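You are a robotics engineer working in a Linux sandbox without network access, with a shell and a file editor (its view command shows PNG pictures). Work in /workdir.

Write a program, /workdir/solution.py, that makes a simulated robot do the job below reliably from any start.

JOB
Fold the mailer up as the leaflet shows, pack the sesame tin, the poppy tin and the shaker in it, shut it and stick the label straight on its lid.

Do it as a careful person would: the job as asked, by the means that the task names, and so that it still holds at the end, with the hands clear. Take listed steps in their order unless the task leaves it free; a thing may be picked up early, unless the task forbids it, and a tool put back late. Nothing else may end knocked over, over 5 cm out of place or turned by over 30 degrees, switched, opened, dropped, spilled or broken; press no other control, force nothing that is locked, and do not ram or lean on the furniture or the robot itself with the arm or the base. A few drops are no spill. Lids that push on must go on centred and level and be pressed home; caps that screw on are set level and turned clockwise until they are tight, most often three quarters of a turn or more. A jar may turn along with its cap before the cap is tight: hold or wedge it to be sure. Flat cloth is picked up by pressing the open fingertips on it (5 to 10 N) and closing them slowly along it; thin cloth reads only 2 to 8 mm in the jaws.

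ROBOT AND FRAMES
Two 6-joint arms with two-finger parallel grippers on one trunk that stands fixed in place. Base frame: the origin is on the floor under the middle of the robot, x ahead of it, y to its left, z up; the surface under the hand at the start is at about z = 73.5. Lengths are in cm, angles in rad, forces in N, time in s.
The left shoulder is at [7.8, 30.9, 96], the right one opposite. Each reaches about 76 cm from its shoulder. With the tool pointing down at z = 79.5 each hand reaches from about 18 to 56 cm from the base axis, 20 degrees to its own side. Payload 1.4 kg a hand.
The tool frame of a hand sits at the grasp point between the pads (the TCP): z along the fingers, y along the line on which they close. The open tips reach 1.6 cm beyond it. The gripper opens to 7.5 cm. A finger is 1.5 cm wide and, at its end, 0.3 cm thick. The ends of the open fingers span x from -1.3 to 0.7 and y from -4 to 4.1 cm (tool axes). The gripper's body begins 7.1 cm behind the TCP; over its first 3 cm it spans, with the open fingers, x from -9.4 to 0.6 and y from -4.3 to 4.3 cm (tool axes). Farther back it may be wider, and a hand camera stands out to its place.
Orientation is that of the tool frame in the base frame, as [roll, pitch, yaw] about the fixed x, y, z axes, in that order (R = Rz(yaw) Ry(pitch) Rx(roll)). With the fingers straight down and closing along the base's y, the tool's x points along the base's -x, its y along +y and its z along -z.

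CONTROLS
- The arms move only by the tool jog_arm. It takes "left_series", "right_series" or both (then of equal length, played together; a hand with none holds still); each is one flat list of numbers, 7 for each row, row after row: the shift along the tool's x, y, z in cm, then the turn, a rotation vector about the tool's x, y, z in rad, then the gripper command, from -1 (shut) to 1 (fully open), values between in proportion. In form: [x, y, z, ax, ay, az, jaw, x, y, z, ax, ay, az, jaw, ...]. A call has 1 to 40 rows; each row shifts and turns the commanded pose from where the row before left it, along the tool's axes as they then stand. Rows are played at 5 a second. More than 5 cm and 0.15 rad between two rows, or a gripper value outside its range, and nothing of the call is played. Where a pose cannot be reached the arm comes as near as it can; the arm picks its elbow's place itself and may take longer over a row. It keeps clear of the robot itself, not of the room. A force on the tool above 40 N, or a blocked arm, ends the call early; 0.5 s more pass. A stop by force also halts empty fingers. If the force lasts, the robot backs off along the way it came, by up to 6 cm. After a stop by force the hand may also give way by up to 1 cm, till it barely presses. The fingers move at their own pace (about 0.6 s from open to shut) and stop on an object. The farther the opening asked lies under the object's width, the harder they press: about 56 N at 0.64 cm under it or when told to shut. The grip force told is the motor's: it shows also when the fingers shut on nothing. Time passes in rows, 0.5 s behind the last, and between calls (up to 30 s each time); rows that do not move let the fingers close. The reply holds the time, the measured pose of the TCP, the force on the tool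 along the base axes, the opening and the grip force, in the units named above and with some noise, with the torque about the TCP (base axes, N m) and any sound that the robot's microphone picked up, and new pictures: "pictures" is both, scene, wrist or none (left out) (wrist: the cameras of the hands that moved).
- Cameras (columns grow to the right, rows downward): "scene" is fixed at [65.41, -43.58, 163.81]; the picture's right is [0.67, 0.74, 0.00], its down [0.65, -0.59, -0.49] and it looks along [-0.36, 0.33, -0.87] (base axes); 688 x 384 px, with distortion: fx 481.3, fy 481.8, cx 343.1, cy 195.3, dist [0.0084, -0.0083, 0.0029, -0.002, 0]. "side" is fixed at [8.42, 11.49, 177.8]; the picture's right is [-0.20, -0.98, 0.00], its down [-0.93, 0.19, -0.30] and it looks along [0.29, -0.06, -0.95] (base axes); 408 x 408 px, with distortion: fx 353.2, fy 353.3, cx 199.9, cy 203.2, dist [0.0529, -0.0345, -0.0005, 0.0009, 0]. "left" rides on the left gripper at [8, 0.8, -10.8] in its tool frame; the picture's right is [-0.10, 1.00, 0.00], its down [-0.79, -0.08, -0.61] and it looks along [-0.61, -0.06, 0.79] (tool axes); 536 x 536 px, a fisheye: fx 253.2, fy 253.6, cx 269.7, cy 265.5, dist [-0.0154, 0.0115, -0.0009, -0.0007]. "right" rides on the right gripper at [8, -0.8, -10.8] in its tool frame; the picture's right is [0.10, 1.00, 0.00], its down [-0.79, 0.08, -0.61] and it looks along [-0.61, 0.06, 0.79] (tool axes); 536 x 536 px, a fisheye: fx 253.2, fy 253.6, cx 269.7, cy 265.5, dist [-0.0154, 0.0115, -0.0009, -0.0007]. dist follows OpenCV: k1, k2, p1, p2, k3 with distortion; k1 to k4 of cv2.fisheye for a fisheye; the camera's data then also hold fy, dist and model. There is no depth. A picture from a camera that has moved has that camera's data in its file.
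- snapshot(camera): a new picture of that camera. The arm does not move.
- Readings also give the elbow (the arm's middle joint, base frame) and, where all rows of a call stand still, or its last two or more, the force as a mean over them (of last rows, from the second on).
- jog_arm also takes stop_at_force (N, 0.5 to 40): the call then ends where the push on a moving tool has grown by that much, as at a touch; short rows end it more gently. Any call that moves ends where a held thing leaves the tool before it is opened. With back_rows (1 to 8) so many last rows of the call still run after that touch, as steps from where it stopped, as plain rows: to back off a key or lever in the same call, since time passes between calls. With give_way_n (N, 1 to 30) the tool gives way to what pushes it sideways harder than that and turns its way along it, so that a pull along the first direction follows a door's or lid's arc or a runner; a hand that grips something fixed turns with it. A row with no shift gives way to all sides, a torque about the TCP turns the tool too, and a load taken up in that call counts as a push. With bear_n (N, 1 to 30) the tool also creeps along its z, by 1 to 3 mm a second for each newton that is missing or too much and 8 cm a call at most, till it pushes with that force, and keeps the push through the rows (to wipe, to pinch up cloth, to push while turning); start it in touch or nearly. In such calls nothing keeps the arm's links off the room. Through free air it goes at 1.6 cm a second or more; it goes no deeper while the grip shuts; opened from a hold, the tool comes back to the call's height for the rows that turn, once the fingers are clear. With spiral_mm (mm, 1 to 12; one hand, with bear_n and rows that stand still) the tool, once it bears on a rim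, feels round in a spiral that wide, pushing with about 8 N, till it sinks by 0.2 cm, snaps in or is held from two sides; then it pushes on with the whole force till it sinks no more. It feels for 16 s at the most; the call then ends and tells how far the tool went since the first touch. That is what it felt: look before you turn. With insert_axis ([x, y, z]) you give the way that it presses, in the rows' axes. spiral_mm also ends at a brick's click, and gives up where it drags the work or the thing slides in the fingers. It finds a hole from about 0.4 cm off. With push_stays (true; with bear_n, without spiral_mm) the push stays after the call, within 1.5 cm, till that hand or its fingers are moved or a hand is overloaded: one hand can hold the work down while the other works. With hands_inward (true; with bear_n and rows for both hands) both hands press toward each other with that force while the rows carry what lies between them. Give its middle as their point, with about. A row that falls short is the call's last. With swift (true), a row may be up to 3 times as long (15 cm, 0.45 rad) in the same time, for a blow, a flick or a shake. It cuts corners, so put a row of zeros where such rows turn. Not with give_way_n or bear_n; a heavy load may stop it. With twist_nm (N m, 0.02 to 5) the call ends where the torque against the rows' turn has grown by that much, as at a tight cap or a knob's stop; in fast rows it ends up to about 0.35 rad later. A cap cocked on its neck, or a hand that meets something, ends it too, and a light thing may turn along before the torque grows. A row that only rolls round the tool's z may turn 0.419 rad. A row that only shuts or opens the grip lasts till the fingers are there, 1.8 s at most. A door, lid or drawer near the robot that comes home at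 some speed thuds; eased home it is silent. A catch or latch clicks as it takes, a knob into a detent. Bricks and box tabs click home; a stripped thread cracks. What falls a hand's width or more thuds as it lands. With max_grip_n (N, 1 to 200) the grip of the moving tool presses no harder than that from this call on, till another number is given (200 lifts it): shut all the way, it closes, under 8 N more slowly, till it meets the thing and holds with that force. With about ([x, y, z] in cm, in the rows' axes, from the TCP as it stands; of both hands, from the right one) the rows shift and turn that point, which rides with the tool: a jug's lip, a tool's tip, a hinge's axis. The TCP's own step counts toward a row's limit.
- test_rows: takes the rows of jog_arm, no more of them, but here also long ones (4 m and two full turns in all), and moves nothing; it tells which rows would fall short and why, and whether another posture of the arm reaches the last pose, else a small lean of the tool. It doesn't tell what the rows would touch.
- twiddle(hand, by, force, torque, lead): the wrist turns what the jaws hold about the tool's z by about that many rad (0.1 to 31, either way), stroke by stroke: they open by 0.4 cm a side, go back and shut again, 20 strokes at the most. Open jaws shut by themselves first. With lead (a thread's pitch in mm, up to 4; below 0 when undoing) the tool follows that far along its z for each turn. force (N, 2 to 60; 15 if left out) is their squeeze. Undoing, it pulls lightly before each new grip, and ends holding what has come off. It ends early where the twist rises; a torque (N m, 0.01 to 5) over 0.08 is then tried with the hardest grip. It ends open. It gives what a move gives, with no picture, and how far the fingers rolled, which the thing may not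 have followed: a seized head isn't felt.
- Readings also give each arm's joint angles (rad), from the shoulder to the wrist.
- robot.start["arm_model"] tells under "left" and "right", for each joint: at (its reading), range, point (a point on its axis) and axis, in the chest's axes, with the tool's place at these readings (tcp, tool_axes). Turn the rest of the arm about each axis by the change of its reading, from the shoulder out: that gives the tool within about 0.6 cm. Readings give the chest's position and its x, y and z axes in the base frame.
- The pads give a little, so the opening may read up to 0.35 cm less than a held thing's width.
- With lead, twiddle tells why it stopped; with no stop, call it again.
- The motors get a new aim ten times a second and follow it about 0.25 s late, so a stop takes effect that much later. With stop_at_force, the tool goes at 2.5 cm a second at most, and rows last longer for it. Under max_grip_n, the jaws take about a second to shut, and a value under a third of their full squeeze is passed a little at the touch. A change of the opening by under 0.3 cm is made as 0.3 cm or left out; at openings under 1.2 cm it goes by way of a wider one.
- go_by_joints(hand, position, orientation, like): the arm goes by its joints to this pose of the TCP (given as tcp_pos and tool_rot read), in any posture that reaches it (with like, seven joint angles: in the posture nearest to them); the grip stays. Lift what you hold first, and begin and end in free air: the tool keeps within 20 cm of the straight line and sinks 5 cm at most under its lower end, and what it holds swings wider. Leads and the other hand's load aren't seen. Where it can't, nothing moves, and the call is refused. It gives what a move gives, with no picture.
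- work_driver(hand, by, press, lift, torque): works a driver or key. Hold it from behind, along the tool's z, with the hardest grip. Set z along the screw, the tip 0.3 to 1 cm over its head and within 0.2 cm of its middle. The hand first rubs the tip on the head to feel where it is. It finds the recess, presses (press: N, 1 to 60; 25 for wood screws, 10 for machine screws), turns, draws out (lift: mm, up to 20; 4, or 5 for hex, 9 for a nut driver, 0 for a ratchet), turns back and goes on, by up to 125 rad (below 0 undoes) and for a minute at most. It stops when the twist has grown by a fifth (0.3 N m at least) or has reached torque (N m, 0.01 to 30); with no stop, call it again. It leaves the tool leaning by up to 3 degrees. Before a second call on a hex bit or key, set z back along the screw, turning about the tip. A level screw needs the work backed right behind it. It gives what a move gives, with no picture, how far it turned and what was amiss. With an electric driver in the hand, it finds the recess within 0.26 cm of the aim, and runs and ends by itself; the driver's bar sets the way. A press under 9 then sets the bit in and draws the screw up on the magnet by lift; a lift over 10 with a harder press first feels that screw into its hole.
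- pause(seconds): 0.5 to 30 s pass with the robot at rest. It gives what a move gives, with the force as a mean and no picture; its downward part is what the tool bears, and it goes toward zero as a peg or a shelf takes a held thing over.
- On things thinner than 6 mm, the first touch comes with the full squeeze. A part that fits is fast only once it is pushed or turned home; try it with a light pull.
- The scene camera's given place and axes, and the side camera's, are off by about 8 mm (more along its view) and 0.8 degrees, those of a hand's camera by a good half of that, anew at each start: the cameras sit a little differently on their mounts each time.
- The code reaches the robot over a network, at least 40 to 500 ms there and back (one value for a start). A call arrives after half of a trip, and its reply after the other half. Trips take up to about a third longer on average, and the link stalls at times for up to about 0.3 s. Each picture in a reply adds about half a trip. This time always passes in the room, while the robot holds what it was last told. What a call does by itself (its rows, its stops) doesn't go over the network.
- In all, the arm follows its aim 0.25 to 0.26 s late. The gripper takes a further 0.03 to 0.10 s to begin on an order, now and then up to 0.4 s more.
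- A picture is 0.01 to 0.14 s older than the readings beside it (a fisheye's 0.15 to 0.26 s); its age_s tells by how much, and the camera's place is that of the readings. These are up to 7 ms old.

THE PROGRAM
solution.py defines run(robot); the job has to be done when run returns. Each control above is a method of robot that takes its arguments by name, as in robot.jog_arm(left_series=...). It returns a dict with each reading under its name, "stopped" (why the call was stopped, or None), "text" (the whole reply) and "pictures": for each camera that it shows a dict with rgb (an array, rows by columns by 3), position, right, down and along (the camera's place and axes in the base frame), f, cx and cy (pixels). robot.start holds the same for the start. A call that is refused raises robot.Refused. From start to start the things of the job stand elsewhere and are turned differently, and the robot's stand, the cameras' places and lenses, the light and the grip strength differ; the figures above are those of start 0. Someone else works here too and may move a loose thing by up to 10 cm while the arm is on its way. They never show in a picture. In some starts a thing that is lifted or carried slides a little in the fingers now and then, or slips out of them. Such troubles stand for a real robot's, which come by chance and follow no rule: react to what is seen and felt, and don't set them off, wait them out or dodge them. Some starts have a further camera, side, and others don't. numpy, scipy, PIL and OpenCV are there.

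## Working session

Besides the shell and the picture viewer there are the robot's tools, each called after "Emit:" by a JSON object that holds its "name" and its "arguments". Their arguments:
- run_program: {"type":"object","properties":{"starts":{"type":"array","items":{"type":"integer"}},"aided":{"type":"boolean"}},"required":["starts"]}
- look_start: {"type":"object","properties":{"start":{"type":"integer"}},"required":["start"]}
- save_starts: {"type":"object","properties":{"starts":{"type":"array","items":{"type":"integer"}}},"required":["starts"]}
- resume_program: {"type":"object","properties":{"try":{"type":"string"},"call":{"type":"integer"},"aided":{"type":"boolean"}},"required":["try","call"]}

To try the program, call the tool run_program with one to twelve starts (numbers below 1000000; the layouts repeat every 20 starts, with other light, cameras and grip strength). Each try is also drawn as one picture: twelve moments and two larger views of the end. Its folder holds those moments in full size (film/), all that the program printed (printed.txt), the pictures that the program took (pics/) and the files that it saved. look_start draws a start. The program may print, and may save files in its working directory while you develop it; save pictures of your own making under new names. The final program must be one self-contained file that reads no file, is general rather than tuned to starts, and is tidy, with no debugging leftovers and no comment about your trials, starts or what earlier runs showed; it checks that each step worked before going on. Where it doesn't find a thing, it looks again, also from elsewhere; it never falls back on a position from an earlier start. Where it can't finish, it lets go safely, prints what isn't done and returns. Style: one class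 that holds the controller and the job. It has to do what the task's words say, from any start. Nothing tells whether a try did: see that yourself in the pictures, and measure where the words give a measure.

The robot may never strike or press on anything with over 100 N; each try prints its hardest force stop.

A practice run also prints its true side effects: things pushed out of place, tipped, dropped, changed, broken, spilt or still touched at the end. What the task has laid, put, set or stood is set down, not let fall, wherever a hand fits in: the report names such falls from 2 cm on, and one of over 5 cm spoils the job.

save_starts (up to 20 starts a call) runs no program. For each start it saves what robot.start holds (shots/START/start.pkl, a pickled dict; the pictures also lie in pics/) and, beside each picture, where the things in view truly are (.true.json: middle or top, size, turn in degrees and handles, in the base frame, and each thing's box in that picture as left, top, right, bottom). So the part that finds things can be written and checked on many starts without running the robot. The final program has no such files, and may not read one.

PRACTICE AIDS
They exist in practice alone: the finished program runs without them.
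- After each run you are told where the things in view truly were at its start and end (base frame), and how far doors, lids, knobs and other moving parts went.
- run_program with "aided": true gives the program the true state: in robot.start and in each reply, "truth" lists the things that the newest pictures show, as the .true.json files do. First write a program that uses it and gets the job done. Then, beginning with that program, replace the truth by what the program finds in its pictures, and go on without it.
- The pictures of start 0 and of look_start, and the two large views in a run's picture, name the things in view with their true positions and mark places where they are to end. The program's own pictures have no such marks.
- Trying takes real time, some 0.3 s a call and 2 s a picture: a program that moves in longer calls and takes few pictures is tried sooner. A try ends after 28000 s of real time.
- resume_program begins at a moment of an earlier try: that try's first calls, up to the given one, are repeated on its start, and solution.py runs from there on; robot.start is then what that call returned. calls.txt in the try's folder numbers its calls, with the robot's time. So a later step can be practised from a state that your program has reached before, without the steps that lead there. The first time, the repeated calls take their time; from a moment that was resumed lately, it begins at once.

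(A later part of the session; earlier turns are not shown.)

```bash
cd /workdir/dev; cat src/e_job.py
```

```text
    def make_room(self, usual, action, *arguments):
        """Bring the mailer to where an action has room, and clear the containers out of its way."""
        side = self.side
        for _ in range(3):
            script = self.rehearse(action, *arguments)
            place = self.best_place(script, usual)[1]
            balls = self.margins(script, on_table(*place) @ np.linalg.inv(script.frame))[1]
            there, self.side = np.allclose(place, self.place()), 1
            if not there:
                path = self.best_path(place)
                balls += self.margins(self.rehearse(self.carry, path))[1]
            swept = cKDTree(np.concatenate([centres[centres[..., 2] - radii < TABLE + 4.5][:, :2]
                                            for centres, radii in balls]))
            for name in sorted(self.goods, key=lambda name: -self.goods[name][1]):
                if swept.query(self.goods[name])[0] < 5:
                    self.set_aside(name, swept)
                    self.look()
            if not there:
                self.carry(path)
                self.look()
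            self.side = side
            if there:
                return

    def fold(self, what, action, usual, hoped, side=1, felt=False, needs=None):
        """Repeat an action till the creases in `hoped` {crease: (usual angle, least)} are folded.

        With `felt`, the action's own checks have to pass as well. `needs` is another such fold
        that has to be there before each attempt.
        """
        passed = False
        for attempt in range(ATTEMPTS + 1):
            if (passed or not felt) and all(self.shape[key] >= least for key, (_, least) in hoped.items()):
                return
            self.require(attempt < ATTEMPTS, f"could not {what}")
            if needs:
                self.fold(*needs)
            self.side, self.attempt = side, attempt
            passed = self.guarded(what, self.make_room, usual, action) and self.guarded(what, action)
            self.side = 1
            self.look({crease: angle for crease, (angle, _) in hoped.items()}, passed)

    def repeat(self, what, action, *arguments, check=None):
        """Repeat an action till it goes through or, if there is a check, till that is met."""
        for self.attempt in range(ATTEMPTS):
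            passed = self.guarded(what, action, *arguments)
            if self.table is not None:
                self.look()
            if check(*arguments) if check else passed:
                return
        raise RuntimeError(f"could not {what}")

    def guarded(self, what, action, *arguments):
        """Do an action and tell whether it went through; if not, let go."""
        try:
            action(*arguments)
            self.play()
        except RuntimeError as trouble:
            print(f"While trying to {what}: {trouble}")
            self.let_go()
            return False
        return True

    # ------------------------------------------------------------ moving the mailer

    def best_path(self, place):
        """Places along which the mailer gets to another one with most room."""
        start = self.place()
        shares = np.linspace(0, 1, int(np.linalg.norm((place - start) * [1, 1, .45]) / 2.5) + 2)[1:]
        paths = [start + (place - start) * shares[:, None] ** np.array(delays)
                 for delays in ((1, 1, 1), (2, 1, 1), (1, 1, 2), (2, .7, 2), (1, .7, 3), (3, .7, 1))]
        return min(paths, key=lambda path: round(self.crowding(self.rehearse(self.carry, path)), 1))

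    def carry(self, path):
        """Take the mailer along the table, in the way that its state allows."""
        if self.shape["lid"] > 70:
            self.turn_box(path)
        elif self.shape["front"] > 70:
            self.hold_front(-2.5, 0)
            for stop in path:
                self.set_place(stop)
                self.to(RIGHT, [-DEPTH, -2.5, 3.2], aim(90, 25), speed=1)
                self.keep_away(LEFT, together=True)
                self.note_card()
            self.release_front(-2.5)
        else:
            self.slide_blank(path)

    def slide_blank(self, path):
        """Two fingertips press on the blank and push it along the table."""
        x, _, yaw = self.place()
        farthest = 9 if max(self.shape["back ear", hand] for hand in HANDS) < 10 else 2
        spots = {hand: np.array([np.clip((30 - x + 12.5 * hand * sin(yaw)) / cos(yaw), -1, farthest),
                                 12.5 * hand, CARD]) for hand in HANDS}

        def fingertips(offset, push=0, before=np.eye(4), speed=3):
            for hand, spot in spots.items():
                way = spot - apply(before, spot)
                self.to(hand, spot + offset, aim(-60 * hand - self.shape["yaw"], 12), 0, contact=TIP,
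                        force=push * (.5 * way / max(np.linalg.norm(way), .5) - Z), speed=speed,
                        together=hand == RIGHT)

        fingertips(11 * Z)
        fingertips(2.5 * Z)
        self.confirm()
        fingertips(0, speed=.6)
        fingertips(0, 5)
        for stop in path:
            before = np.linalg.inv(on_table(*stop)) @ self.frame
            self.set_place(stop)
            fingertips(0, 5, before, .8)
            self.note_card()
        fingertips(0, 1)
        fingertips(11 * Z)

    def turn_box(self, path):
        grip, spot = ry(-12) @ aim(-90, 30), np.array([0, 11.4, 3])
        self.both([0, 14, 10], grip, 6, contact=TIP)
        self.both(spot + 2 * Y)
        self.both(spot, force=-4 * Y, speed=.7)
        for stop in path:
            self.set_place(stop)
            self.both(spot, grip, force=-4 * Y, speed=1)
            self.note_card()
        self.both(spot + 2 * Y)
        self.both([-3, 15, 10])

    def hold_front(self, v, push, pitch=25, height=3):
        """The right hand pinches the standing front wall and presses the box on the table."""
        spot, grip = np.array([-DEPTH, v, height]), aim(90, pitch)
        self.to(RIGHT, [-7, -14, 11], grip, 4.5, contact=TIP)
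        self.to(RIGHT, spot - 6 * grip[:, 2])
        self.confirm()
        self.to(RIGHT, spot, speed=2)
        self.jaws(RIGHT, 0)
        self.to(RIGHT, force=-push * Z)
        self.play()
        self.require(self.opening(RIGHT) > .1, "the front wall was missed")

    def release_front(self, v):
        self.to(RIGHT)
        self.jaws(RIGHT, 3)
        self.to(RIGHT, [-DEPTH, v - 2, 9.5])
        self.to(RIGHT, [-6, -17, 13], aim(50, 15))

    # ------------------------------------------------------------ folding the tray
    # Card springs back to about half the angle it was bent to, so creases are folded too far.

    def fold_back_ear(self):
        """One hand pins the blank; the other lifts the ear by its edge and lays it right over."""
        crease, reach, pin = np.array([8, EAR, 0]), 5.32, np.array([8, -5, CARD])
        edge = crease + reach * Y
        self.to(RIGHT, pin + 10 * Z, aim(0, 10, 15), 0, contact=TIP)
        self.to(LEFT, edge + Y + 8 * Z, aim(0, 0, -8), 4, contact=finger(4), together=True)
        self.to(RIGHT, pin + 2 * Z)
        self.to(LEFT, edge + Y + 2 * Z, together=True)
        self.confirm()
        self.to(RIGHT, pin, speed=.6)
        self.to(RIGHT, force=-16 * Z)
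        if self.angle("back ear") < 14:
            push = 8 + min(self.attempt, 3)
            self.to(LEFT, edge + .8 * Y, speed=.5)
            self.to(LEFT, force=-3 * Z)
            self.to(LEFT, edge, force=-3 * Z - 2 * Y, speed=.4)
            self.to(LEFT, force=-5 * Z - push * Y)
            self.to(RIGHT, force=-16 * Z + .3 * push * Y, together=True)
            self.play()
            self.to(LEFT, force=-2 * Z - push * Y)
            self.to(LEFT, force=-push * Y)
            for share in np.linspace(0, 1, 19)[1:]:
                turn = rx(46 * (.6 * share + .4 * share ** 2))
                self.to(LEFT, crease + reach * turn @ Y, force=turn @ [0, push * (.3 * share - 1), .7 + share])
            self.to(LEFT, crease + (reach + .7) * turn @ Y)
            self.to(RIGHT, force=-16 * Z, together=True)
            self.to(LEFT, edge + 1.5 * Y + 3 * Z)
            self.play()

        def under_ear(angle):
            return crease + CARD * Z + rx(angle) @ [0, reach - 1.3, -.3]

        self.to(LEFT, edge + .8 * Y + .2 * Z, aim(0, 3, -28), 3, contact=finger(3))
        self.to(LEFT, edge - .6 * Y + .3 * Z, speed=1)
        for angle in range(20, 180, 20):
            self.to(LEFT, under_ear(angle), aim(0, 3, np.interp(angle, [20, 100], [-28, -12])),
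                    force=2 * rx(angle) @ Z)
        self.to(LEFT, under_ear(180), force=-2 * Z)
        self.to(LEFT, force=-6 * Z)
        self.wait(5)
        for angle in (150, 120, 90, 70):
            self.to(LEFT, under_ear(angle) + .3 * Z)
        self.to(LEFT, crease + 3 * Y + 9 * Z)
        self.to(RIGHT)
        self.to(RIGHT, pin + 10 * Z)

    def raise_walls(self):
        """Twist the back wall up by its ear, tip the base up by it, and bend the front wall over."""
        home, back = self.place(), np.array([DEPTH, 0, CARD / 2])
        start, spot = self.shape["back"], np.array([8.45, EAR, 2.44])

        def twist(angle, up=0, **options):
            # The hand needs more room toward the trunk as it tilts, and the lid leaves it more.
            if angle > start:
                self.set_place(home + max(0, 34 - home[0]) * np.clip(angle / 35 - .4, 0, 1) * X)
            else:
                self.set_place(home)
            self.to(LEFT, apply(hinge(back, ry(-angle)), spot) + up * Z, aim(0, angle + 2 * up - 21),
                    contact=TIP, **options)

        self.to(LEFT, apply(hinge(back, ry(-start)), spot) + [-1, 0, 9], aim(0, start - 5), 4, contact=TIP)
        self.keep_away(RIGHT, together=True)
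        twist(start, 5)
        self.confirm()
        twist(start)
        self.jaws(LEFT, 0)
        self.play()
        self.require(self.opening(LEFT) > .1, "the back ear was missed")
        for angle in np.linspace(start, 80, 6)[1:]:
            twist(angle, force=-angle / 12 * Z)
        self.wait(25)
        for angle in (60, 45, 30, 15, 0):
            twist(angle)
        twist(0, force=-2 * Z)
        tilt = 39
        self.photograph()
        if self.rehearsal is None:
            self.shape = self.measure({"tilt": 10}, [{"tilt": tilt, "back": 0}]).shape
            self.set_place(self.place())
            tilt = self.shape["tilt"]
            self.require(25 < tilt < 60, "the base didn't tip up")

        def edge(tip):
            return apply(hinge(back, ry(tip)), [-11.4, 2.5, CARD / 2])

        def bend(tip, angle, **options):
            crease = apply(hinge(back, ry(tip)), [-DEPTH, 2.5, CARD / 2])
            self.to(RIGHT, crease + 3.6 * ry(angle) @ -X, ry(angle - 90) @ aim(90, 35), contact=TIP, **options)

        self.to(RIGHT, [-4, -14, 18], aim(60, 25), 6, contact=finger(6))
        self.to(RIGHT, edge(tilt) + [-1.2, 0, 2.5], aim(90, 35))
        self.to(RIGHT, edge(tilt) + [-1.2, 0, -2.2], speed=2)
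        for tip in np.linspace(tilt, 72, 4):
            self.to(RIGHT, edge(tip) - 2.2 * Z, speed=1.2)
        self.wait(2)
        self.to(RIGHT, edge(72) + [.3, 0, -2.3], width=0, contact=TIP)
        self.wait(3)
        self.play()
        self.require(self.opening(RIGHT) > .1, "the front wall was missed")
        self.jaws(LEFT, 3)
        self.to(LEFT, [10, 11, 9], aim(0, -8))
        self.to(LEFT, [9, 24, 14], aim(0, 10))
        bend(85, 95, force=[2, 0, -7])
        bend(97, 105, force=[4, 0, -10])
        self.wait(24)
        for tip, angle in ((70, 88), (45, 85), (22, 85)):
            bend(tip, angle)
        bend(0, 88, force=-3 * Z)
        bend(0, 110, force=-8 * Z)
        self.wait(5)
        bend(0, 80)
        self.jaws(RIGHT, 4.5)
        self.to(RIGHT, [-6.5, 0, 9.5])
        self.to(RIGHT, [-4, -15, 13], aim(50, 15))

    def crease_front(self):
        """One hand rolls the front wall down onto the base and the other presses it nearly flat."""
        crease, grip = np.array([-DEPTH, 0, CARD / 2]), aim(90, 35)

        def bend(angle, radius=3.6, **options):
            self.to(RIGHT, crease + 2.5 * Y - radius * ry(angle) @ X, ry(angle - 90) @ grip,
                    contact=TIP, **options)

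        def press(angle, push=0, slant=0, gap=0):
            self.to(LEFT, crease + ry(angle) @ [-4.3, 9, -.35 - gap], aim(-25, 14, -13), 0,
                    force=-push * ry(-slant) @ Z, contact=TIP, speed=2)

        over = crease + [-4.6 * cos(self.shape["front"]), 2.5, 9]
        self.to(RIGHT, over - 4 * Y, grip, 5, contact=TIP)
        self.confirm()
        self.to(RIGHT, over - 6.2 * Z, speed=2)
        self.wait(1)
        bend(85, width=0)
        self.wait(3)
        self.shape["front"] = 83
        self.confirm(follow=True)
        self.require(self.opening(RIGHT) > .1, "the front wall was missed")
        for angle in (90, 110, 125, 139):
            bend(angle, force=-angle / 14 * Z)
        press(135, gap=5)
        press(135, gap=1)
        press(135)
        press(137, 14, 18)
        bend(139, force=-2 * Z, together=True)
        self.play()
        press(143, 18, 15)
        bend(139, width=2.5, together=True)
        self.wait(1)
        bend(132, 7.5)
        self.to(RIGHT, [-3, -8, 12], aim(90, 25))
        press(152, 24, 10)
        self.wait(15)
        press(135, 10, 20)
        press(115, 5, 30)
        press(95, gap=.5)
        press(85, gap=2)
        self.to(LEFT, [-8, 15, 10], aim(-45, 15))

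    def sweep_front_ear(self):
        """The outer finger swings the ear in, and the jaws squeeze it against the front wall."""
        def go(point, width, **options):
            self.to(LEFT, point, aim(-90, 38), width, contact=finger(width), **options)

        def behind_ear(angle):
            return np.array([-DEPTH, EAR, 3]) + rz(-angle) @ [-.6, 3.6, 0]

        go(behind_ear(-35) + 7 * Z, 0)
        go(behind_ear(-35), 0)
        for angle in (0, 25, 50, 75, 100, 120):
            go(behind_ear(angle), max(0, behind_ear(angle)[0] + 6.6), force=rz(-angle) @ X, speed=1.2)
        go([-3.2, 7.4, 3], 2.8, speed=1)
        go([-5.4, 7, 3], 0)
        self.wait(4)
        self.play()
        self.require(.38 < self.opening(LEFT) < 1, "a front ear didn't fold")

    def fold_front_ears(self):
        self.hold_front(-5, 3)
        self.confirm(follow=True)
        self.sweep_front_ear()
        self.to(LEFT, force=-3 * Z)
        self.jaws(RIGHT, 3)
        self.to(RIGHT, [-DEPTH, -8, 9])
        self.side = -self.side
        self.sweep_front_ear()
        self.wait(10)
        for self.side in HANDS:
            self.to(LEFT, [-3.3, 9, 3], width=5.5, contact=TIP)
            self.wait(2)
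            self.to(LEFT, [-3.5, 12.5, 3.5])
            self.to(LEFT, [-4, 16, 11])

    def lift_side_flap(self):
        """Rock the box onto the flap, which then stays off the table enough for a fingertip."""
        crease, spot = np.array([0, WIDTH, 0]), np.array([-DEPTH, 5, 2.6])
        self.keep_away(RIGHT, 31)
< truncated lines 345-474 >
...     """Stand a container on a free spot to the left, from where it can be packed."""
        diameter, start = GOODS[name][0], self.goods[name]
        swept = swept or cKDTree(rim_points(self.shape)[:, :2])
        others = np.array([place for other, place in self.goods.items() if other != name] + [(0, 0)])
        spots = plane((30, 57, 24, 55), 0, 1.5).reshape(-1, 3)
        rim = np.array([[4 * cos(angle), 4 * sin(angle), 0] for angle in range(0, 360, 45)])
        on_bare_table, spots = is_bare(self.table, spots[:, None] + rim).min(1) > .5, spots[:, :2]
        free = on_bare_table & (cKDTree(others).query(spots)[0] > 10) & (swept.query(spots)[0] > 5)
        self.require(free.any(), f"there is no free spot for the {name}")
        row = cKDTree([(x, 49.5) for x in (33, 43.5, 54)])
        spot = min(spots[free], key=lambda spot: row.query(spot)[0] + .2 * abs(spot[0] - start[0]))
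        grip = self.best_grip(name, start, (20, 30, 38, 45))[1]
        passes_others = cKDTree(np.linspace(start, spot, 20)).query(others)[0].min() < 9
        height = 4.3 if passes_others else 1.5
        self.pick_up(name, grip, height)
        self.frame = on_table(*spot, bearing(spot - shoulder(LEFT)[:2]) - bearing(grip[:, 2]))
        self.to(LEFT, (GRIP_HEIGHT + height) * Z, grip, speed=2)
        self.to(LEFT, GRIP_HEIGHT * Z, speed=.7)
        self.check_held(name)
        self.jaws(LEFT, diameter + 2)
        self.to(LEFT, 12 * Z)
        self.goods[name] = spot

    def clear_table(self):
        """While the blank is flat, stand the containers in a row where they are out of the way."""
        for name in sorted(GOODS, key=lambda name: -self.goods[name][1]):
            if self.goods[name][1] < 42:
                self.repeat(f"set the {name} aside", self.set_aside, name)

    def pack(self, name):
        """Stand a container in its place in the box."""
        self.make_room((41, 6, 0), self.put_in, name)
        cost, grip = self.best_grip(name, self.goods[name], (20,))
        if cost > 2:
            self.set_aside(name)
            self.look()
            grip = self.best_grip(name, self.goods[name], (20,))[1]
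        self.pick_up(name, grip, 7)
        self.put_in(name)

    def put_in(self, name):
        diameter, _, v, _ = GOODS[name]
        self.set_place(self.place())
        self.to(LEFT, [-4, 20, 10.2], ry(-12) @ aim(-80, 20), contact=-.4 * X)
        self.to(LEFT, [-1, v, 10.2], ry(-16) @ aim(-90, 20))
        self.confirm(follow=True)
        self.check_held(name)
        self.to(LEFT, [.1, v, 8])
        self.to(LEFT, [.1, v, 4.4], speed=2)
        self.to(LEFT, [.1, v, 3.1], speed=.7)
        self.check_held(name)
        self.jaws(LEFT, diameter + .7)
        self.to(LEFT, [-.5, v, 9])
        self.to(LEFT, [-2, v, 11])
        self.to(LEFT, [-4, 20, 12], ry(-12) @ aim(-75, 20))
        if self.rehearsal is None:
            self.goods[name] = apply(self.frame, v * Y)[:2]

    def is_inside(self, name):
        u, v, _ = apply(np.linalg.inv(on_table(*self.place())), [*self.goods[name], TABLE])
        return abs(u) < DEPTH and abs(v) < WIDTH

    def pack_all(self):
        for name in GOODS:
            self.repeat(f"pack the {name}", self.pack, name, check=self.is_inside)
            del self.goods[name]

    # ------------------------------------------------------------ the lid

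    def sweep_wing(self, grip, height):
        """One finger swings a wing in, and the jaws squeeze it against the standing lid."""
        def go(point, width, **options):
            self.to(LEFT, point, grip, width, contact=finger(width, -np.sign(grip[0, 1])), **options)

        def behind_wing(angle):
            lead = np.interp(angle, [0, 15, 60, 110], [0, 1.2, .8, 0])
            return np.array([DEPTH - lead, WING, height]) + rz(angle) @ [.6, 3.7, 0]

        go(behind_wing(-35) + 5 * Y, 0)
        go(behind_wing(-35), 0, speed=2)
        for angle in (0, 15, 45, 75, 100, 120):
            go(behind_wing(angle), max(0, 6.7 - behind_wing(angle)[0]), force=-2.3 * rz(angle) @ X, speed=1.2)
        go([3.3, 7, height], 2.9, speed=1)
        go([5.4, 6.8, height], 0)
        self.wait(4)
        self.play()
        self.require(.38 < self.opening(LEFT) < 1, "a wing didn't fold")

    def crease_lid(self):
        """Fold both wings and the tuck flap in, and bend the lid forward."""
        grip, crease = aim(90, -48), np.array([DEPTH, 0, WALL + CARD / 2])
        self.hold_front(-2, 16)
        self.confirm(follow=True)
        self.to(LEFT, [-2, 23, 12], aim(0, 10), 0, contact=TIP)
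        self.to(LEFT, [6, 20, 11], ry(-10) @ aim(90, -35))
        self.sweep_wing(grip, 11.3)
        self.to(LEFT, force=-10 * Z)
        self.jaws(RIGHT, 3)
        self.to(RIGHT, [-DEPTH, -5, 9])
        self.to(RIGHT, [-4, -20, 14], aim(90, 40), 0)
        self.confirm(follow=True)
        self.to(RIGHT, [7, -21, 15], aim(90, 50))
        self.side = RIGHT
        self.sweep_wing(aim(-90, 60), 13.5)
        self.side = LEFT
        self.wait(20)
        self.to(RIGHT, [4, -8.5, 13.5], width=5.5, contact=TIP)
        self.wait(2)
        self.to(RIGHT, [4, -13, 14])
        self.crease_flap(crease + LID * Z - 2 * Y)

        def bend(angle, spot=(-.25, 7, 5.36), **options):
            self.to(LEFT, crease + ry(-angle) @ spot, ry(-angle) @ grip, contact=TIP, **options)

        for angle in np.linspace(0, 63, 5)[1:]:
            bend(angle, force=-(4 + angle / 15) * Z)
        self.wait(16)
        bend(50, force=-2 * Z)
        bend(32, force=-2 * Z)
        bend(32, (-1.5, 8.5, 5.8), width=5)
        self.wait(2)
        bend(32, (-1.5, 14, 8))
        self.to(LEFT, [1, 19, 15], ry(-15) @ aim(70, -25))

    def crease_flap(self, crease):
        """The right hand twists the tuck flap forward, then one finger pushes it on to the wings."""
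        grip = aim(90, 45)
        self.to(RIGHT, [DEPTH, -13, 20], grip, 4)
        self.to(RIGHT, crease + 3 * Z)
        self.jaws(RIGHT, 0)
        self.play()
        self.require(self.opening(RIGHT) > .1, "the tuck flap was missed")
        for angle in (20, 45, 68):
            self.to(RIGHT, crease + 3 * ry(-angle) @ Z, ry(-angle) @ grip)
        self.wait(4)
        self.to(RIGHT, crease + ry(-58) @ [.2, 0, 3.2], width=3, contact=finger(3, -1))
        self.to(RIGHT, crease + ry(-55) @ [.2, 0, 4.3])
        for angle in (70, 85, 100, 118):
            self.to(RIGHT, crease + ry(-angle) @ [.2, 0, 4.3], width=4.5, contact=finger(4.5, -1),
                    force=-6 * ry(-angle) @ X, speed=.8)
        self.wait(10)
        for angle in (100, 70):
            self.to(RIGHT, crease + ry(-angle) @ [.8, 0, 4.3])
        self.to(RIGHT, crease + ry(-68) @ [0, -5, 9])
        self.to(RIGHT, [-9, -16, 15], ry(-20) @ aim(90, 40), contact=TIP)

    def shut(self):
        """With the left hand as a backstop, one finger tucks the flap in and the other presses the lid."""
        crease, grip = np.array([DEPTH, 0, WALL + CARD / 2]), aim(90, 28)
        lid, flap = self.shape["lid"], self.shape["flap"]

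        def on_flap(lid, flap, lean, width, push, up=0, **options):
            point = crease + LID * ry(-lid) @ Z + ry(-lid - flap) @ [CARD / 2, 0, 4] + up * Z
            self.to(RIGHT, point, ry(-lean) @ grip, width, force=push * ry(-lid - flap) @ [-1, 0, .2],
                    contact=finger(width), **options)

        def on_lid(lid, lean, width, push):
            self.to(RIGHT, crease + ry(-lid) @ [CARD / 2, 0, 7.2], ry(-lean) @ grip, width,
                    force=-push * Z, contact=finger(width, -1), speed=.45)

        self.to(LEFT, [8, 17, 13], aim(-60, 35), 0, contact=TIP)
        self.to(RIGHT, [-5, -14, 19], ry(-20) @ aim(70, 28), 6.5, contact=finger(6.5), together=True)
        self.to(LEFT, [10, 8, 12], aim(-90, 45))
        on_flap(lid, flap, 20, 6.5, 0, 4, together=True)
        self.confirm()
        on_flap(lid, flap, 20, 6.5, 0, 1)
        on_flap((lid + 50) / 2, flap + 4, 20, 6.5, 1, speed=.7)
        on_flap(50, 72, 20, 6.5, 1.5, speed=.7)
        self.to(LEFT, [9, 0, 8])
        self.to(LEFT, [8.5, 0, 3.5])
        self.to(LEFT, [7, 0, 3.2], speed=.6)
        self.play()
        for angle, lean, push in ((85, 22, 3), (100, 25, 4.5), (116, 28, 6.5)):
            on_flap(52, angle, lean, 6, push, speed=.4)
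            self.to(LEFT, force=(1.5 - push) * X, together=True)
        self.play()
        on_flap(60, 116, 30, 5.4, 6.5, speed=.4)
        on_flap(68, 116, 32, 4.6, 6.5, speed=.4)
        self.play()
        on_lid(70, 16, 5.5, 3)
        self.to(LEFT, together=True)
        on_lid(76, 14, 6.5, 3)
        on_lid(90, 14, 6.5, 12)
        self.wait(12)
        self.to(LEFT, [9, 1, 5])
        self.to(LEFT, [8, 12, 12])
        self.to(RIGHT)
        self.to(RIGHT, [-3, 0, 16])

    # ------------------------------------------------------------ the label

    def take_label(self, grip):
        """Scoop up the end of the label that overhangs the feeder, pinch it and peel it off."""
        before = self.label
        self.frame = on_table(*before) @ pose(FEEDER[1, 2] * Z)
        self.to(RIGHT, [-7, 0, 6], grip, 4, contact=finger(4))
        self.photograph()
        if self.rehearsal is None:
            self.require(self.find_feeder([self.views[RIGHT]]), "the label isn't on its feeder")
            self.require(np.linalg.norm((self.label - before) * [1, 1, .15]) < 3, "the feeder has moved")
        self.frame = on_table(*self.label) @ pose(FEEDER[1, 2] * Z)
        self.to(RIGHT, [-6.5, 0, -1.2])
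        self.to(RIGHT, [-4, 0, -1.2], speed=.6)
        self.to(RIGHT, [-3, 0, .5], speed=.4)
        self.to(RIGHT, [-3, 0, .6], width=2, contact=finger(2))
        self.to(RIGHT, [-3, 0, .8], width=0, contact=TIP)
        self.wait(4)
        self.to(RIGHT, [-2.6, 0, 3], speed=.5)
        self.to(RIGHT, [-.5, 0, 6], speed=.5)
        self.to(RIGHT, [-.5, 0, 9], speed=.7)
        self.photograph()
        if self.rehearsal is None:
            self.require(not self.find_feeder([self.views[RIGHT]]), "the label stayed on its feeder")

    def lay_label(self, grip):
        """Lay the label down from its far end, hold it there, let go and press it on all over."""
        def hold_at(slope, up=0, **options):
            self.to(RIGHT, [5.1, LABEL_V, 5.85 + up] - 7.8 * ry(slope) @ X, grip, 0, contact=TIP, **options)

        def dab(u, v):
            self.to(LEFT, [u, LABEL_V + v, 7.3], aim(-100, 45), 0, contact=TIP)
            self.to(LEFT, [u, LABEL_V + v, 6], speed=.7)
            self.to(LEFT, force=-7 * Z)
            self.wait(2)

        def lift(u, v):
            self.to(LEFT)
            self.to(LEFT, [u, LABEL_V + v, 7.3])

        self.set_place(self.place())
        hold_at(51, 3)
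        self.to(LEFT, [9, 7, 18], aim(-115, 45), 0, contact=TIP, together=True)
        self.confirm(follow=True)
        self.to(LEFT, [4, 12, 11], aim(-100, 45))
        hold_at(51, .6, speed=.6)
        hold_at(51, -.2, speed=.2)
        self.wait(2)
        for slope in (40, 30, 20, 12):
            hold_at(slope, speed=.4)
        dab(3.6, 0)
        lift(3.6, 0)
        dab(1.8, .7)
        self.to(RIGHT, [5.1, LABEL_V, 5.85] - 7.8 * ry(12) @ X, width=1.5, contact=finger(1.5))
        self.wait(4)
        self.to(RIGHT, [-7, LABEL_V, 7.2], speed=.4)
        self.to(RIGHT, [-10, -14, 13], aim(0, 20))
        lift(1.8, .7)
        for u in (0, -1.9, -3.7, 1.9, 3.7):
            for v in (-1.8, 1.8):
                dab(u, v)
                lift(u, v)
        self.to(LEFT, [2, 8, 13])

    def label_is_on(self):
        """Whether the label is seen lying flat on the lid."""
        found = [find_label(self.views[hand], around(self.place(), 14), WALL) for hand in HANDS]
        found = [label for label in found if label]
        if found:
            skew = (min(found)[3] - self.shape["yaw"] + 90) % 180 - 90
            self.require(abs(skew) < 10, f"the label has stuck {abs(skew):.0f} degrees askew")
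        return bool(found)

    def stick_label(self):
        options = []
        for heading in (90, -90):
            for pitch in (0, -10, -20):
                grip = ry(-45) @ aim(heading, pitch)
                options.append((self.crowding(self.rehearse(self.take_label, grip))
                                + self.best_place(self.rehearse(self.lay_label, grip), (44, 6, 30))[0], grip))
        grip = min(options, key=lambda option: option[0])[1]
        self.make_room((44, 6, 30), self.lay_label, grip)
        self.take_label(grip)
        self.lay_label(grip)

    # ------------------------------------------------------------ the job

    def steps(self):
        """The job as a list of (what is to be done, the call that does it)."""
        def fold(what, *details):
            return what, partial(self.fold, what, *details)

        def repeat(what, action, check=None):
            return what, partial(self.repeat, what, action, check=check)

        def pair(panel, usual, least):
            return {(panel, side): (usual, least) for side in HANDS}

        any_angle = -90
        lift = {side: (f"lift the {NAME[side]} side flap", self.lift_side_flap, (40, 8, 0),
                       {("outer", side): (20, 12)}, side) for side in HANDS}
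        return [
            repeat("find the things", self.survey),
            ("clear the table", self.clear_table),
            *[fold(f"fold the {NAME[side]} back ear", self.fold_back_ear, (33, 3, 0),
                   {("back ear", side): (90, 70)}, side) for side in HANDS],
            fold("raise the walls", self.raise_walls, (33, 3, 0),
                 {"back": (44, 25), "front": (54, 30), "tilt": (0, any_angle)}),
            fold("crease the front wall", self.crease_front, (35, 4, 0),
                 {"front": (85, 70), **pair("front ear", -10, any_angle)}),
            fold("fold the front ears", self.fold_front_ears, (40, 8, 0), pair("front ear", 98, 60), LEFT, True),
            *[fold(*lift[side]) for side in HANDS],
            *[fold(f"roll the {NAME[side]} side wall", self.roll_side_wall, (42, 8, 0),
                   {**{(panel, side): (90, 60) for panel in ("outer", "top", "inner")},
                    "back": (87, 75), "front": (89, 75)}, side, True, lift[side]) for side in HANDS],
            ("pack the tins and the shaker", self.pack_all),
            fold("crease the lid", self.crease_lid, (41, 6, 0),
                 {"lid": (33, 20), "flap": (62, 45), **pair("wing", 102, 60)}),
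            fold("shut the lid", self.shut, (41, 6, 0), {"lid": (90, 78), "flap": (88, 70)}),
            repeat("stick the label on", self.stick_label, self.label_is_on),
        ]

    def run(self):
        steps = self.steps()
        try:
            while steps:
                steps[0][1]()
                steps.pop(0)
        except RuntimeError as trouble:
            self.let_go()
            print(f"Stopped: {trouble}. Not done: {', '.join(what for what, _ in steps)}.")


def run(robot):
    MailerJob(robot).run()
```

```bash
cd /workdir/dev; sed -n 88,172p src/d_control.py
```

```text
            self.to(LEFT, *arguments, together=together, **options)
            self.side = -self.side

    def wait(self, rows):
        self.moves += [{} for _ in range(rows)]

    def jaws(self, hand, width):
        self.wait(1)
        self.to(hand, width=width)
        self.wait(3)

    def take_rows(self, stride=1):
        """Cut the queued moves into rows, each with a goal for every hand that takes part."""
        hands = {hand for move in self.moves for hand in move} or HANDS
        now, rows = {hand: self.reached[hand] for hand in hands}, []
        for move in self.moves:
            count = 1
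            for hand, end in move.items():
                start = now[hand]
                path = apply(end.tool, end.contact) - apply(start.tool, end.contact)
                turn = rotvec(start.tool[:3, :3].T @ end.tool[:3, :3])
                count = max(count, np.linalg.norm(path) / end.speed, np.linalg.norm(turn) / .12,
                            np.linalg.norm(end.force - start.force) / 7,
                            abs(end.width - start.width) / 2.5)
            for share in np.linspace(0, 1, int(np.ceil(count / stride - 1e-6)) + 1)[1:]:
                rows.append({**now, **{hand: SimpleNamespace(
                    tool=blend(now[hand].tool, end.tool, share, end.contact), contact=end.contact,
                    width=now[hand].width * (1 - share) + end.width * share,
                    force=now[hand].force * (1 - share) + end.force * share)
                    for hand, end in move.items()}})
            now.update(move)
        self.moves = []
        return rows

    def joint_commands(self, hand, goals, shift=np.eye(4)):
        """True joint angles for goals, and what the soft, offset joints must be told for them."""
        tools = shift @ np.array([goal.tool for goal in goals])
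        joints, room = solve_arm(hand, tools)
        points = apply(tools, [goal.contact for goal in goals])
        load = torques(hand, *links(hand, joints)[:2], points,
                       np.array([goal.force for goal in goals]) @ shift[:3, :3].T)
        offset = load / STIFFNESS * (1 + FLEX) - joint_error(hand, joints, self.errors[hand])
        return joints, joints + offset, room

    def encode(self, hand, goals):
        """The rows of jog_arm for a hand's goals."""
        joints, commands, _ = self.joint_commands(hand, [self.reached[hand]] + goals)
        series = []
        for goal, step, command in zip(goals, np.diff(joints, axis=0), commands[1:]):
            self.lag[hand] = np.clip(self.lag[hand] + 1.5 * step, -STICTION, STICTION)
            command = np.clip(command + .7 * self.lag[hand], JOINT_RANGE[0] + .02, JOINT_RANGE[1] - .02)
            target = forward(hand, command)
            change = np.linalg.solve(self.command[hand], target)
            series.append([*change[:3, 3], *rotvec(change[:3, :3]), min(1, goal.width / 3.75 - 1)])
            self.command[hand], self.reached[hand] = target, goal
        return np.round(series, 5)

    def send(self, series, **options):
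        swift = any(np.linalg.norm(rows[:, :3], axis=1).max() > 4.99
                    or np.linalg.norm(rows[:, 3:6], axis=1).max() > .149 for rows in series.values())
        self.reply = self.robot.jog_arm(
            **{NAME[hand] + "_series": rows.ravel().tolist() for hand, rows in series.items()},
            **options, **({"swift": True} if swift else {}))
        self.clicks += self.reply["text"].count("click")

    def play(self, pictures="none", **options):
        """Carry out the queued moves."""
        if self.rehearsal is not None:
            self.rehearsal.rows += self.take_rows(stride=4)
            self.note_card()
            self.reached = dict(self.goal)
            return
        rows = self.take_rows()
        while rows:
            batch, before = rows[:40], dict(self.command)
            try:
                self.send({hand: self.encode(hand, [row[hand] for row in batch]) for hand in batch[0]},
                          pictures=pictures if len(rows) <= 40 else "none", **options)
            except self.robot.Refused as refusal:
                self.command = before
                self.rest_goals()
                raise RuntimeError(f"a move was refused: {refusal}") from None
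            text, done = self.reply["text"], len(batch)
            if "left the tool" in text:
                # Card that yields in the jaws is reported like this; the move goes on.
```

```bash
cd /workdir/dev; sed -n 340,478p src/e_job.py
```

```text
    def lift_side_flap(self):
        """Rock the box onto the flap, which then stays off the table enough for a fingertip."""
        crease, spot = np.array([0, WIDTH, 0]), np.array([-DEPTH, 5, 2.6])
        self.keep_away(RIGHT, 31)
        self.side = -self.side
        self.hold_front(-spot[1], 0, 5, spot[2])
        self.side = -self.side
        top = 47 + 3 * self.attempt
        for share in (1, 2, 3, 2, 1, 0):
            rock = hinge(crease, rx(-top * share / 3))
            self.to(LEFT, apply(rock, spot), rock[:3, :3] @ aim(-90, 5), force=-2 * Z)
            self.wait(12 * (share == 3))
            self.note_card(self.frame @ rock @ np.linalg.inv(self.frame))
        self.jaws(LEFT, 3)
        self.to(LEFT, spot + 7 * Z)

    def roll_side_wall(self):
        """Raise the side flap, roll it over the ears and push its tabs into their slots."""
        if self.shape["top", -self.side] > 60:
            self.to(RIGHT, [-1, -10.5, 10], aim(0, 30), 4, contact=TIP)
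            self.confirm()
            self.to(RIGHT, [0, -10.5, 3], speed=2)
            self.jaws(RIGHT, 0)
            self.to(RIGHT, force=-8 * Z)
        else:
            self.stand_back_wall_up()
        self.confirm(follow=True)
        self.require(self.opening(RIGHT) > .1, "the box wasn't held")

        def inner_finger(point, width, lean, pitch=30, **options):
            self.to(LEFT, point, aim(0, pitch, -lean), width, contact=finger(width, -1), **options)

        def outer_finger(v, height, width, lean, **options):
            self.to(LEFT, [0, v, height], aim(0, 30, -lean), width, contact=finger(width), **options)

        foot, top = np.array([0, WIDTH, CARD / 2]), np.array([0, WIDTH, 5.93])
        curl, clicks = min(90, self.angle("top") + self.angle("inner")), self.clicks
        if curl < 25:
            inner_finger(foot + 19 * rx(42) @ Y, 0, 22, 10)
            inner_finger(foot + 13.3 * rx(7) @ Y, 0, 22, 10)
            inner_finger(foot + 11.2 * rx(8) @ Y, 0, 28, 10, speed=1)
            for angle in (20, 35, 50, 65, 80, 88):
                inner_finger(foot + np.interp(angle, [10, 65], [11, 9.2]) * rx(angle) @ Y,
                             np.interp(angle, [40, 80], [0, 6.5]), np.interp(angle, [10, 50], [28, 45]),
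                             np.interp(angle, [10, 50], [10, 30]), force=-angle / 50 * Y, speed=1.2)
        else:
            inner_finger(foot + 17 * rx(45) @ Y, 6.5, 35, 20)
            for angle in np.linspace(max(35, self.angle("outer") - 20), 88, 4):
                inner_finger(foot + rx(angle) @ (WALL * Y + rx(curl) @ [0, 3.4, -.4]), 6.5, 45, speed=1.2)
        self.wait(3)
        for angle in np.arange(90, curl, -15)[::-1]:
            turn = rx(86 + angle)
            inner_finger(top + 3.4 * turn @ Y, 6.5, 45, force=(1.5 + angle / 90) * turn @ Z, speed=.8)
        outer_finger(11.2, 3.3, 4.8, 40)
        for height, width, lean in ((3.1, 3.8, 28), (2.6, 3.4, 14), (1.9, 3.2, 0)):
            outer_finger(11.1, height, width, lean, force=-Z)
        self.wait(3)
        outer_finger(11, 1.9, 1.6, 0)
        self.to(LEFT, [0, 10.5, 1.9], width=0, contact=TIP)
        self.wait(2)
        self.play()
        self.require(self.opening(LEFT) > .45, "the side wall didn't roll over")
        self.wait(2)
        self.to(LEFT, [0, 10.5, 1], force=-18 * Z, speed=.2)
        self.wait(2)
        self.play(max_grip_n=6)
        self.to(LEFT)
        self.jaws(LEFT, 3)
        self.to(LEFT, [-1, 10.5, 10])
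        self.play(max_grip_n=200)
        self.require(self.clicks > clicks, "the tabs didn't click")
        self.to(RIGHT)
        self.jaws(RIGHT, 3)
        self.to(RIGHT, [-1, -10.5, 10], aim(0, 35))

    def stand_back_wall_up(self):
        """The right hand pinches its back ear and holds the back wall upright by it."""
        back, start = np.array([DEPTH, 0, CARD / 2]), self.shape["back"]
        spot = np.array([7.85, -EAR, 2.54])
        self.to(RIGHT, apply(hinge(back, ry(-start)), spot) + [-1, 0, 7], aim(0, start - 26), 4, contact=TIP)
        self.confirm()
        for angle in np.linspace(start, 88, 5):
            self.to(RIGHT, apply(hinge(back, ry(-angle)), spot), aim(0, angle - 34),
                    force=(start - angle) / 6 * Z)
            if angle == start:
                self.jaws(RIGHT, 0)
        self.shape["back"] = 88

    # ------------------------------------------------------------ the containers

    def reach_for(self, spot, grip):
        self.frame = on_table(*spot)
        self.to(LEFT, 11 * Z, grip, 7.5, contact=-.4 * X)
        self.to(LEFT, GRIP_HEIGHT * Z)

    def best_grip(self, name, spot, pitches):
        """The left hand's orientation that has most room at a container's spot, with its cost."""
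        card = cKDTree(rim_points(self.shape))
        options = []
        for pitch in pitches:
            for turn in (0, 20, -20, 40, -40):
                grip = aim(bearing(spot - shoulder(LEFT)[:2]) + turn, pitch)
                script = self.rehearse(self.reach_for, spot, grip)
                centres, radii = self.margins(script)[1][1]
                gaps = [(card.query(centres)[0] - radii).min()]
                gaps += [(np.linalg.norm(centres - [*place, TABLE + 2], axis=-1) - radii).min() - 2.8
                         for other, place in self.goods.items() if other != name]
                cost = self.crowding(script) + np.sum(np.maximum(1.5 - np.array(gaps), 0) ** 2)
                options.append((cost + .005 * (abs(turn) + pitch), grip))
        return min(options, key=lambda option: option[0])

    def pick_up(self, name, grip, height):
        """The left hand takes a container by its sides and lifts it."""
        diameter, spot = GOODS[name][0], self.goods[name]
        self.frame = on_table(*spot)
        self.to(LEFT, 12 * Z, grip, 7.5, contact=-.4 * X)
        self.to(LEFT, 7 * Z)
        self.photograph()
        if self.rehearsal is None:
            self.require(self.find_goods([self.views[LEFT]], [name]), f"the {name} is gone")
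            self.require(np.linalg.norm(self.goods[name] - spot) < 2.5, f"the {name} has moved")
        self.frame = on_table(*self.goods[name])
        self.to(LEFT, 6 * Z)
        self.to(LEFT, GRIP_HEIGHT * Z, speed=.8)
        self.jaws(LEFT, diameter - 1.5)
        self.to(LEFT, (GRIP_HEIGHT + height) * Z, speed=2)
        self.check_held(name)

    def check_held(self, name):
        self.play()
        self.require(abs(self.opening(LEFT) - GOODS[name][0]) < .8, f"the {name} isn't in the hand")

    def set_aside(self, name, swept=None):
        """Stand a container on a free spot to the left, from where it can be packed."""
        diameter, start = GOODS[name][0], self.goods[name]
        swept = swept or cKDTree(rim_points(self.shape)[:, :2])
        others = np.array([place for other, place in self.goods.items() if other != name] + [(0, 0)])
        spots = plane((30, 57, 24, 55), 0, 1.5).reshape(-1, 3)
```

```bash
cd /workdir/dev; cat mk.sh; cat sh.py; cat tab.py; ls; ls /workdir; cat harness.py 2>/dev/null | head -150
```

```text
#!/bin/bash
# mk.sh [until] [run call] : build the practice solution.py;  mk.sh final : the plain one
cd /workdir/dev; cat src/*.py > ../solution.py; [ "$1" = final ] && exit
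cat harness.py >> ../solution.py; echo "UNTIL=${1:-99}" >> ../solution.py
[ -n "$2" ] && python3 -c "
import pickle,base64,glob,zlib
print('RESUME=',base64.b64encode(zlib.compress(pickle.load(open(glob.glob('../runs/$2*/mem.pkl')[0],'rb'))[$3])))" >> ../solution.py
python3 -m py_compile ../solution.py
#!/usr/bin/env python3
"""sh.py RUN[:s1,s2] [from-step[-to-step]] [c from-to]: compact log"""
import sys,re,glob,os
run,_,ss=sys.argv[1].partition(':');a=sys.argv[2] if len(sys.argv)>2 else '0-99';bycall=a[0]=='c';a=a.lstrip('c').split('-');lo,hi=int(a[0]),int(a[-1]);G=os.environ.get('G');V=os.environ.get('V')
for d in ([f'/workdir/runs/{run}_start{s}' for s in ss.split(',')] if ss else sorted(glob.glob(f'/workdir/runs/{run}*'),key=lambda d:int(re.search(r'start(\d+)',d)[1]))):
    print('####',d.split('/')[-1]);k=n=0;out=[]
    for l in open(d+'/log.txt'):
        l=re.sub(r' +',' ',l.strip()).replace('[ ','[').replace(' ]',']')
        m=re.match(r'== (\d+)',l);k=int(m[1]) if m else k
        m=re.match(r'(\d+) ',l);n=int(m[1]) if m else n
        if not lo<=(n if bycall else k)<=hi or (G and not re.search(G,l)): continue
        def hand(m):
            e=[float(x) for x in m[3].split()];w=float(m[4]);big=max(map(abs,e))>.45
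            return f" {m[1]}"+(f"[{m[2]}]" if V else '')+(f"e[{m[3]}]" if big or V else '')+(f"w{m[4]}" if w<6.5 else '') if big or V or (.05<w<2) or (w<5.5 and 'check_held' in l) else ''
        l=re.sub(r' ([lr]) \[([^]]*)\] e \[([^]]*)\] w (\S+)',hand,l)
        if l.startswith('PLACE') and not V:
            m=re.match(r'PLACE (\[.*?\]) (\S+) (.*)',l);l=l if float(m[2])>1.5 else 'P'+m[1]
        if l.startswith('SEE') and not V: l=re.sub(r'SEE (\d+) (\S+) \[[^]]*\] err ',r'S\1 \2 ',l)
        l=re.sub(r'\b0\.(\d)',r'.\1',l);l=re.sub(r'-?0\.(?=[ \]])','0',l);l=re.sub(r'(\d)\.(?=[ \]])',r'\1',l)[:int(os.environ.get('W',230))]
        if l[0] in 'SP' and out and not G: out[-1]+=' | '+l
        else: out.append((f'({n}) ' if G and not l[0].isdigit() else '')+l)
    print('\n'.join(out[:int(os.environ.get('N',300))]))
"""tab.py RUN step tagregex n keys : one line a start, first n calls with that tag"""
import sys,re,glob
run,step,tag,n,keys=sys.argv[1:6];keys=keys.split(',')
for d in sorted(sum([glob.glob(f'/workdir/runs/{r}*') for r in run.split(',')],[]),key=lambda d:int(re.search(r'start(\d+)',d)[1])):
    k=0;T={};out=[];err=''
    for l in open(d+'/log.txt'):
        l=re.sub(r' +',' ',l.strip()).replace('[ ','[').replace(' ]',']');m=re.match(r'== (\d+)',l);k=int(m[1]) if m else k
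        if l.startswith('SEE') and ' err ' in l and not out and k<=int(step): err=re.search(r'err (\[.*?\])',l)[1]
        if not re.match(r'\d+ ',l): continue
        T.update(re.findall(r' (\w+)=(\S+)',l))
        if k==int(step) and re.match(r'\d+ ('+tag+')',l) and len(out)<int(n):
            H={m[0]:m for m in re.findall(r' ([lr]) \[([^]]*)\] e \[([^]]*)\] w (\S+)',l)}
            out.append(('' if out else l.split()[0]+': ')+' '.join((f'[{H[q][2]}]{H[q][3]}' if q in H else '') if q in 'lr' else T.get(q,'0') for q in keys)+' C'*l.count('click')+(' STOP' if 'stopped' in l else ''))
    if out: print(re.sub(r'(\d)\.(?=[ \]])',r'\1',re.sub(r'-?\b0\.(?=[ \]])','0',re.sub(r'\b0\.(\d)',r'.\1',re.search(r'start(\d+)',d)[1]+' '+err+' '+' | '.join(out)))))
ba.py
c1.py
cam.py
dry.py
dry2.py
e1.py
e10.py
e11.py
e12.py
e13.py
e14.py
e15.py
e16.py
e17.py
e18.py
e19.py
e2.py
e20.py
e21.py
e22.py
e23.py
e24.py
e3.py
e4.py
e5.py
e6.py
e7.py
e8.py
e9.py
ed.py
f1.py
f2.py
f3.py
fitflat.py
flat.pkl
flat2.pkl
fr.py
fr2.py
gshape.py
harness.py
kc.py
kin.py
kp.py
lay.py
lay2.py
lib0.py
lib1.py
lv.py
mk.sh
mont.py
pf.py
prim.py
pv.py
pv2.py
rect.py
sh.py
show.sh
src
t1.py
t2.py
t3.py
t4.py
t5.py
t6.py
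t7.py
t8.py
tab.py
top.py
truth.py
v.png
v1.py
v2.png
v2.py
v3.py
v_left.png
v_right.png
v_scene.png
v_side.png
vt.py
__pycache__
dev
pics
runs
shots
solution.py
start0


# ======== practice harness ========
import pickle,time,traceback,base64,zlib
np.set_printoptions(precision=1,suppress=True,linewidth=220)
TN={'front':'front wall','back':'back wall','lid':'lid','flap':'tuck flap',**{(k,s):NAME[s]+' '+n for s in HANDS for k,n in(('front ear',)*2,('back ear',)*2,('outer','outer wall'),('top','wall top'),('inner','inner wall'),('wing','lid wing'))}}
SH={k:''.join(w[0] for w in n.split()).upper() for k,n in TN.items()}
class Dev(MailerJob):
    def __init__(s,robot):
        super().__init__(robot);s.n=0;s.k=0;s.tr={};s._f=open('log.txt','w');s._keep=[];s._calls=[];s._mem={};s._t=time.time()
        s.note(robot.start)
    def log(s,*a): print(*a,file=s._f,flush=True)
    def note(s,r):
        A={}
        for t in r.get('truth') or []:
            if t['name']=='mailer': A['M']=(*t['centre'][:2],(t['yaw']+270)%360-180,t['tilt'])
            elif 'now' in t: A[''.join(w[0] for w in t['name'].split()[1:]).upper()]=int(round(t['now']))
            elif 'centre' in t: A[t['name'].replace(' ','')[:6]]=(*t['centre'],*([t['yaw']+90] if 'label' in t['name'] else []),t['tilt'])
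        o=[f'{k}={v}'.replace(' ','').replace('.0,',',').replace('.0)',')') for k,v in sorted(A.items()) if np.max(abs(np.subtract(s.tr.get('_'+k,0),v)))>(1.5 if np.isscalar(v) else .15) and not s.tr.update({'_'+k:v})];s.tr.update(A);s.fresh=set(A);return o
    def send(s,series,**k):
        super().send(series,**k);s.n+=1;r=s.reply
        tag=[f.name for f in traceback.extract_stack() if f.name not in('send','play','photograph')][-1]
        extra=[l.replace('out of reach, approached as far as the arm can','SHORT')[:110] for l in r['text'].split('\n') if l and not l.startswith(('left_','right_','chest','time','stops so')) and 'allow' not in l]
        o=[]
        if r['stopped']: extra+=[str(r[NAME[h]+'_wrist_force']) for h in series]
        for h in series:
            g=s.reached[h];I=np.linalg.inv(s.frame);p=apply(I@s.true_pose(h),g.contact);o+=[NAME[h][0],p,'e',p-apply(I@g.tool,g.contact),'w',round(r[NAME[h]+'_width'],1)]
        s._calls.append({h:(s.command[h],s.reading(h),s.lag[h],s.reached[h].force,r[NAME[h]+'_width']) for h in series})
        s.log(s.n,tag,*(['!!']+extra if extra else []),*o,*s.note(r))
    def photograph(s):
        super().photograph()
        if s.rehearsal is None: s._keep.append(dict(n=s.n,shape=dict(s.shape),tr=dict(s.tr),fresh=s.fresh,pose={k:v.pose for k,v in s.views.items()},cmd=dict(s.command),reply={**s.reply,'pictures':{k:{**p,'rgb':cv2.imencode('.jpg',p['rgb'],[1,97])[1]} for k,p in s.reply['pictures'].items()}}))
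    def measure(s,spread,guesses=({},)):
        f=super().measure(spread,guesses);s._keep[-1].update(fit=f.shape,spread=spread,guesses=guesses);p=np.array([f.shape[k] for k in PLACE])
        s.log('  SEE',f.points,round(f.share,2),p,*(['err',p-s.tr['M'][:3]] if 'M' in s.fresh else []),*[f"{SH.get(k,k)}={f.shape[k]:.0f}~{f.doubt[k]:.0f}/{s.tr.get(SH.get(k),'')}{'' if SH.get(k) in s.fresh else '?'}" for k in spread if spread[k]>5 or abs(f.shape[k]-s.shape[k])>5]);return f
    def best_place(s,script,usual):
        c,p=super().best_place(script,usual);s.log('  PLACE',p,round(c,1),np.minimum(9,s.margins(script,on_table(*p)@np.linalg.inv(script.frame))[0]));return c,p
    def survey(s):
        super().survey();s.log('  CAL',s.errors[1],s.errors[-1]);s.log('  FOUND',s.place(),*s.goods.values(),s.label,s.leaflet[:2,3],round(bearing(s.leaflet[:,0])),s.scene_pose is not None,'TRUE',*[s.tr.get(k,())[:n] for k,n in(('M',3),('sesame',2),('poppyt',2),('shaker',2),('label',4))])
    def find_feeder(s,views):
        r=super().find_feeder(views)
        if r and len(views)==1: s.log('  SEE label',s.label,s.tr.get('label'))
        return r
    def label_is_on(s):
        s.log('  SEE label',*[np.array(find_label(s.views[h],around(s.place(),14),WALL)) for h in HANDS],s.tr.get('label'));return super().label_is_on()
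    def guarded(s,what,action,*a):
        def act(*a):
            try: action(*a);s.play()
            except RuntimeError as e: s.log('  FAIL',what,e);raise
        return super().guarded(what,act,*a)
    def run(s):
        try:
            S=s.steps()
            while s.k<min(len(S),UNTIL):
                what,step=S[s.k];s._mem[s.n]=pickle.dumps({k:v for k,v in s.__dict__.items() if k[0]!='_' and k not in('robot','reply','views')})
                s.log('==',s.k,what,'call',s.n,'t',round(s.reply['time']),round(time.time()-s._t));step();s.k+=1
            s.log('== END',s.n,round(s.reply['time']),round(time.time()-s._t))
        except RuntimeError as e: s.log('== GAVE UP',e)
        except Exception: s.log('== CRASH',traceback.format_exc()[-1500:])
        finally: pickle.dump(s._calls,open('calls.pkl','wb'));pickle.dump(s._keep,open('keep.pkl','wb'));pickle.dump(s._mem,open('mem.pkl','wb'))
def run(robot):
    d=Dev(robot)
    if RESUME: d.__dict__.update(pickle.loads(zlib.decompress(base64.b64decode(RESUME))))
    d.run()
RESUME=None;UNTIL=99
```

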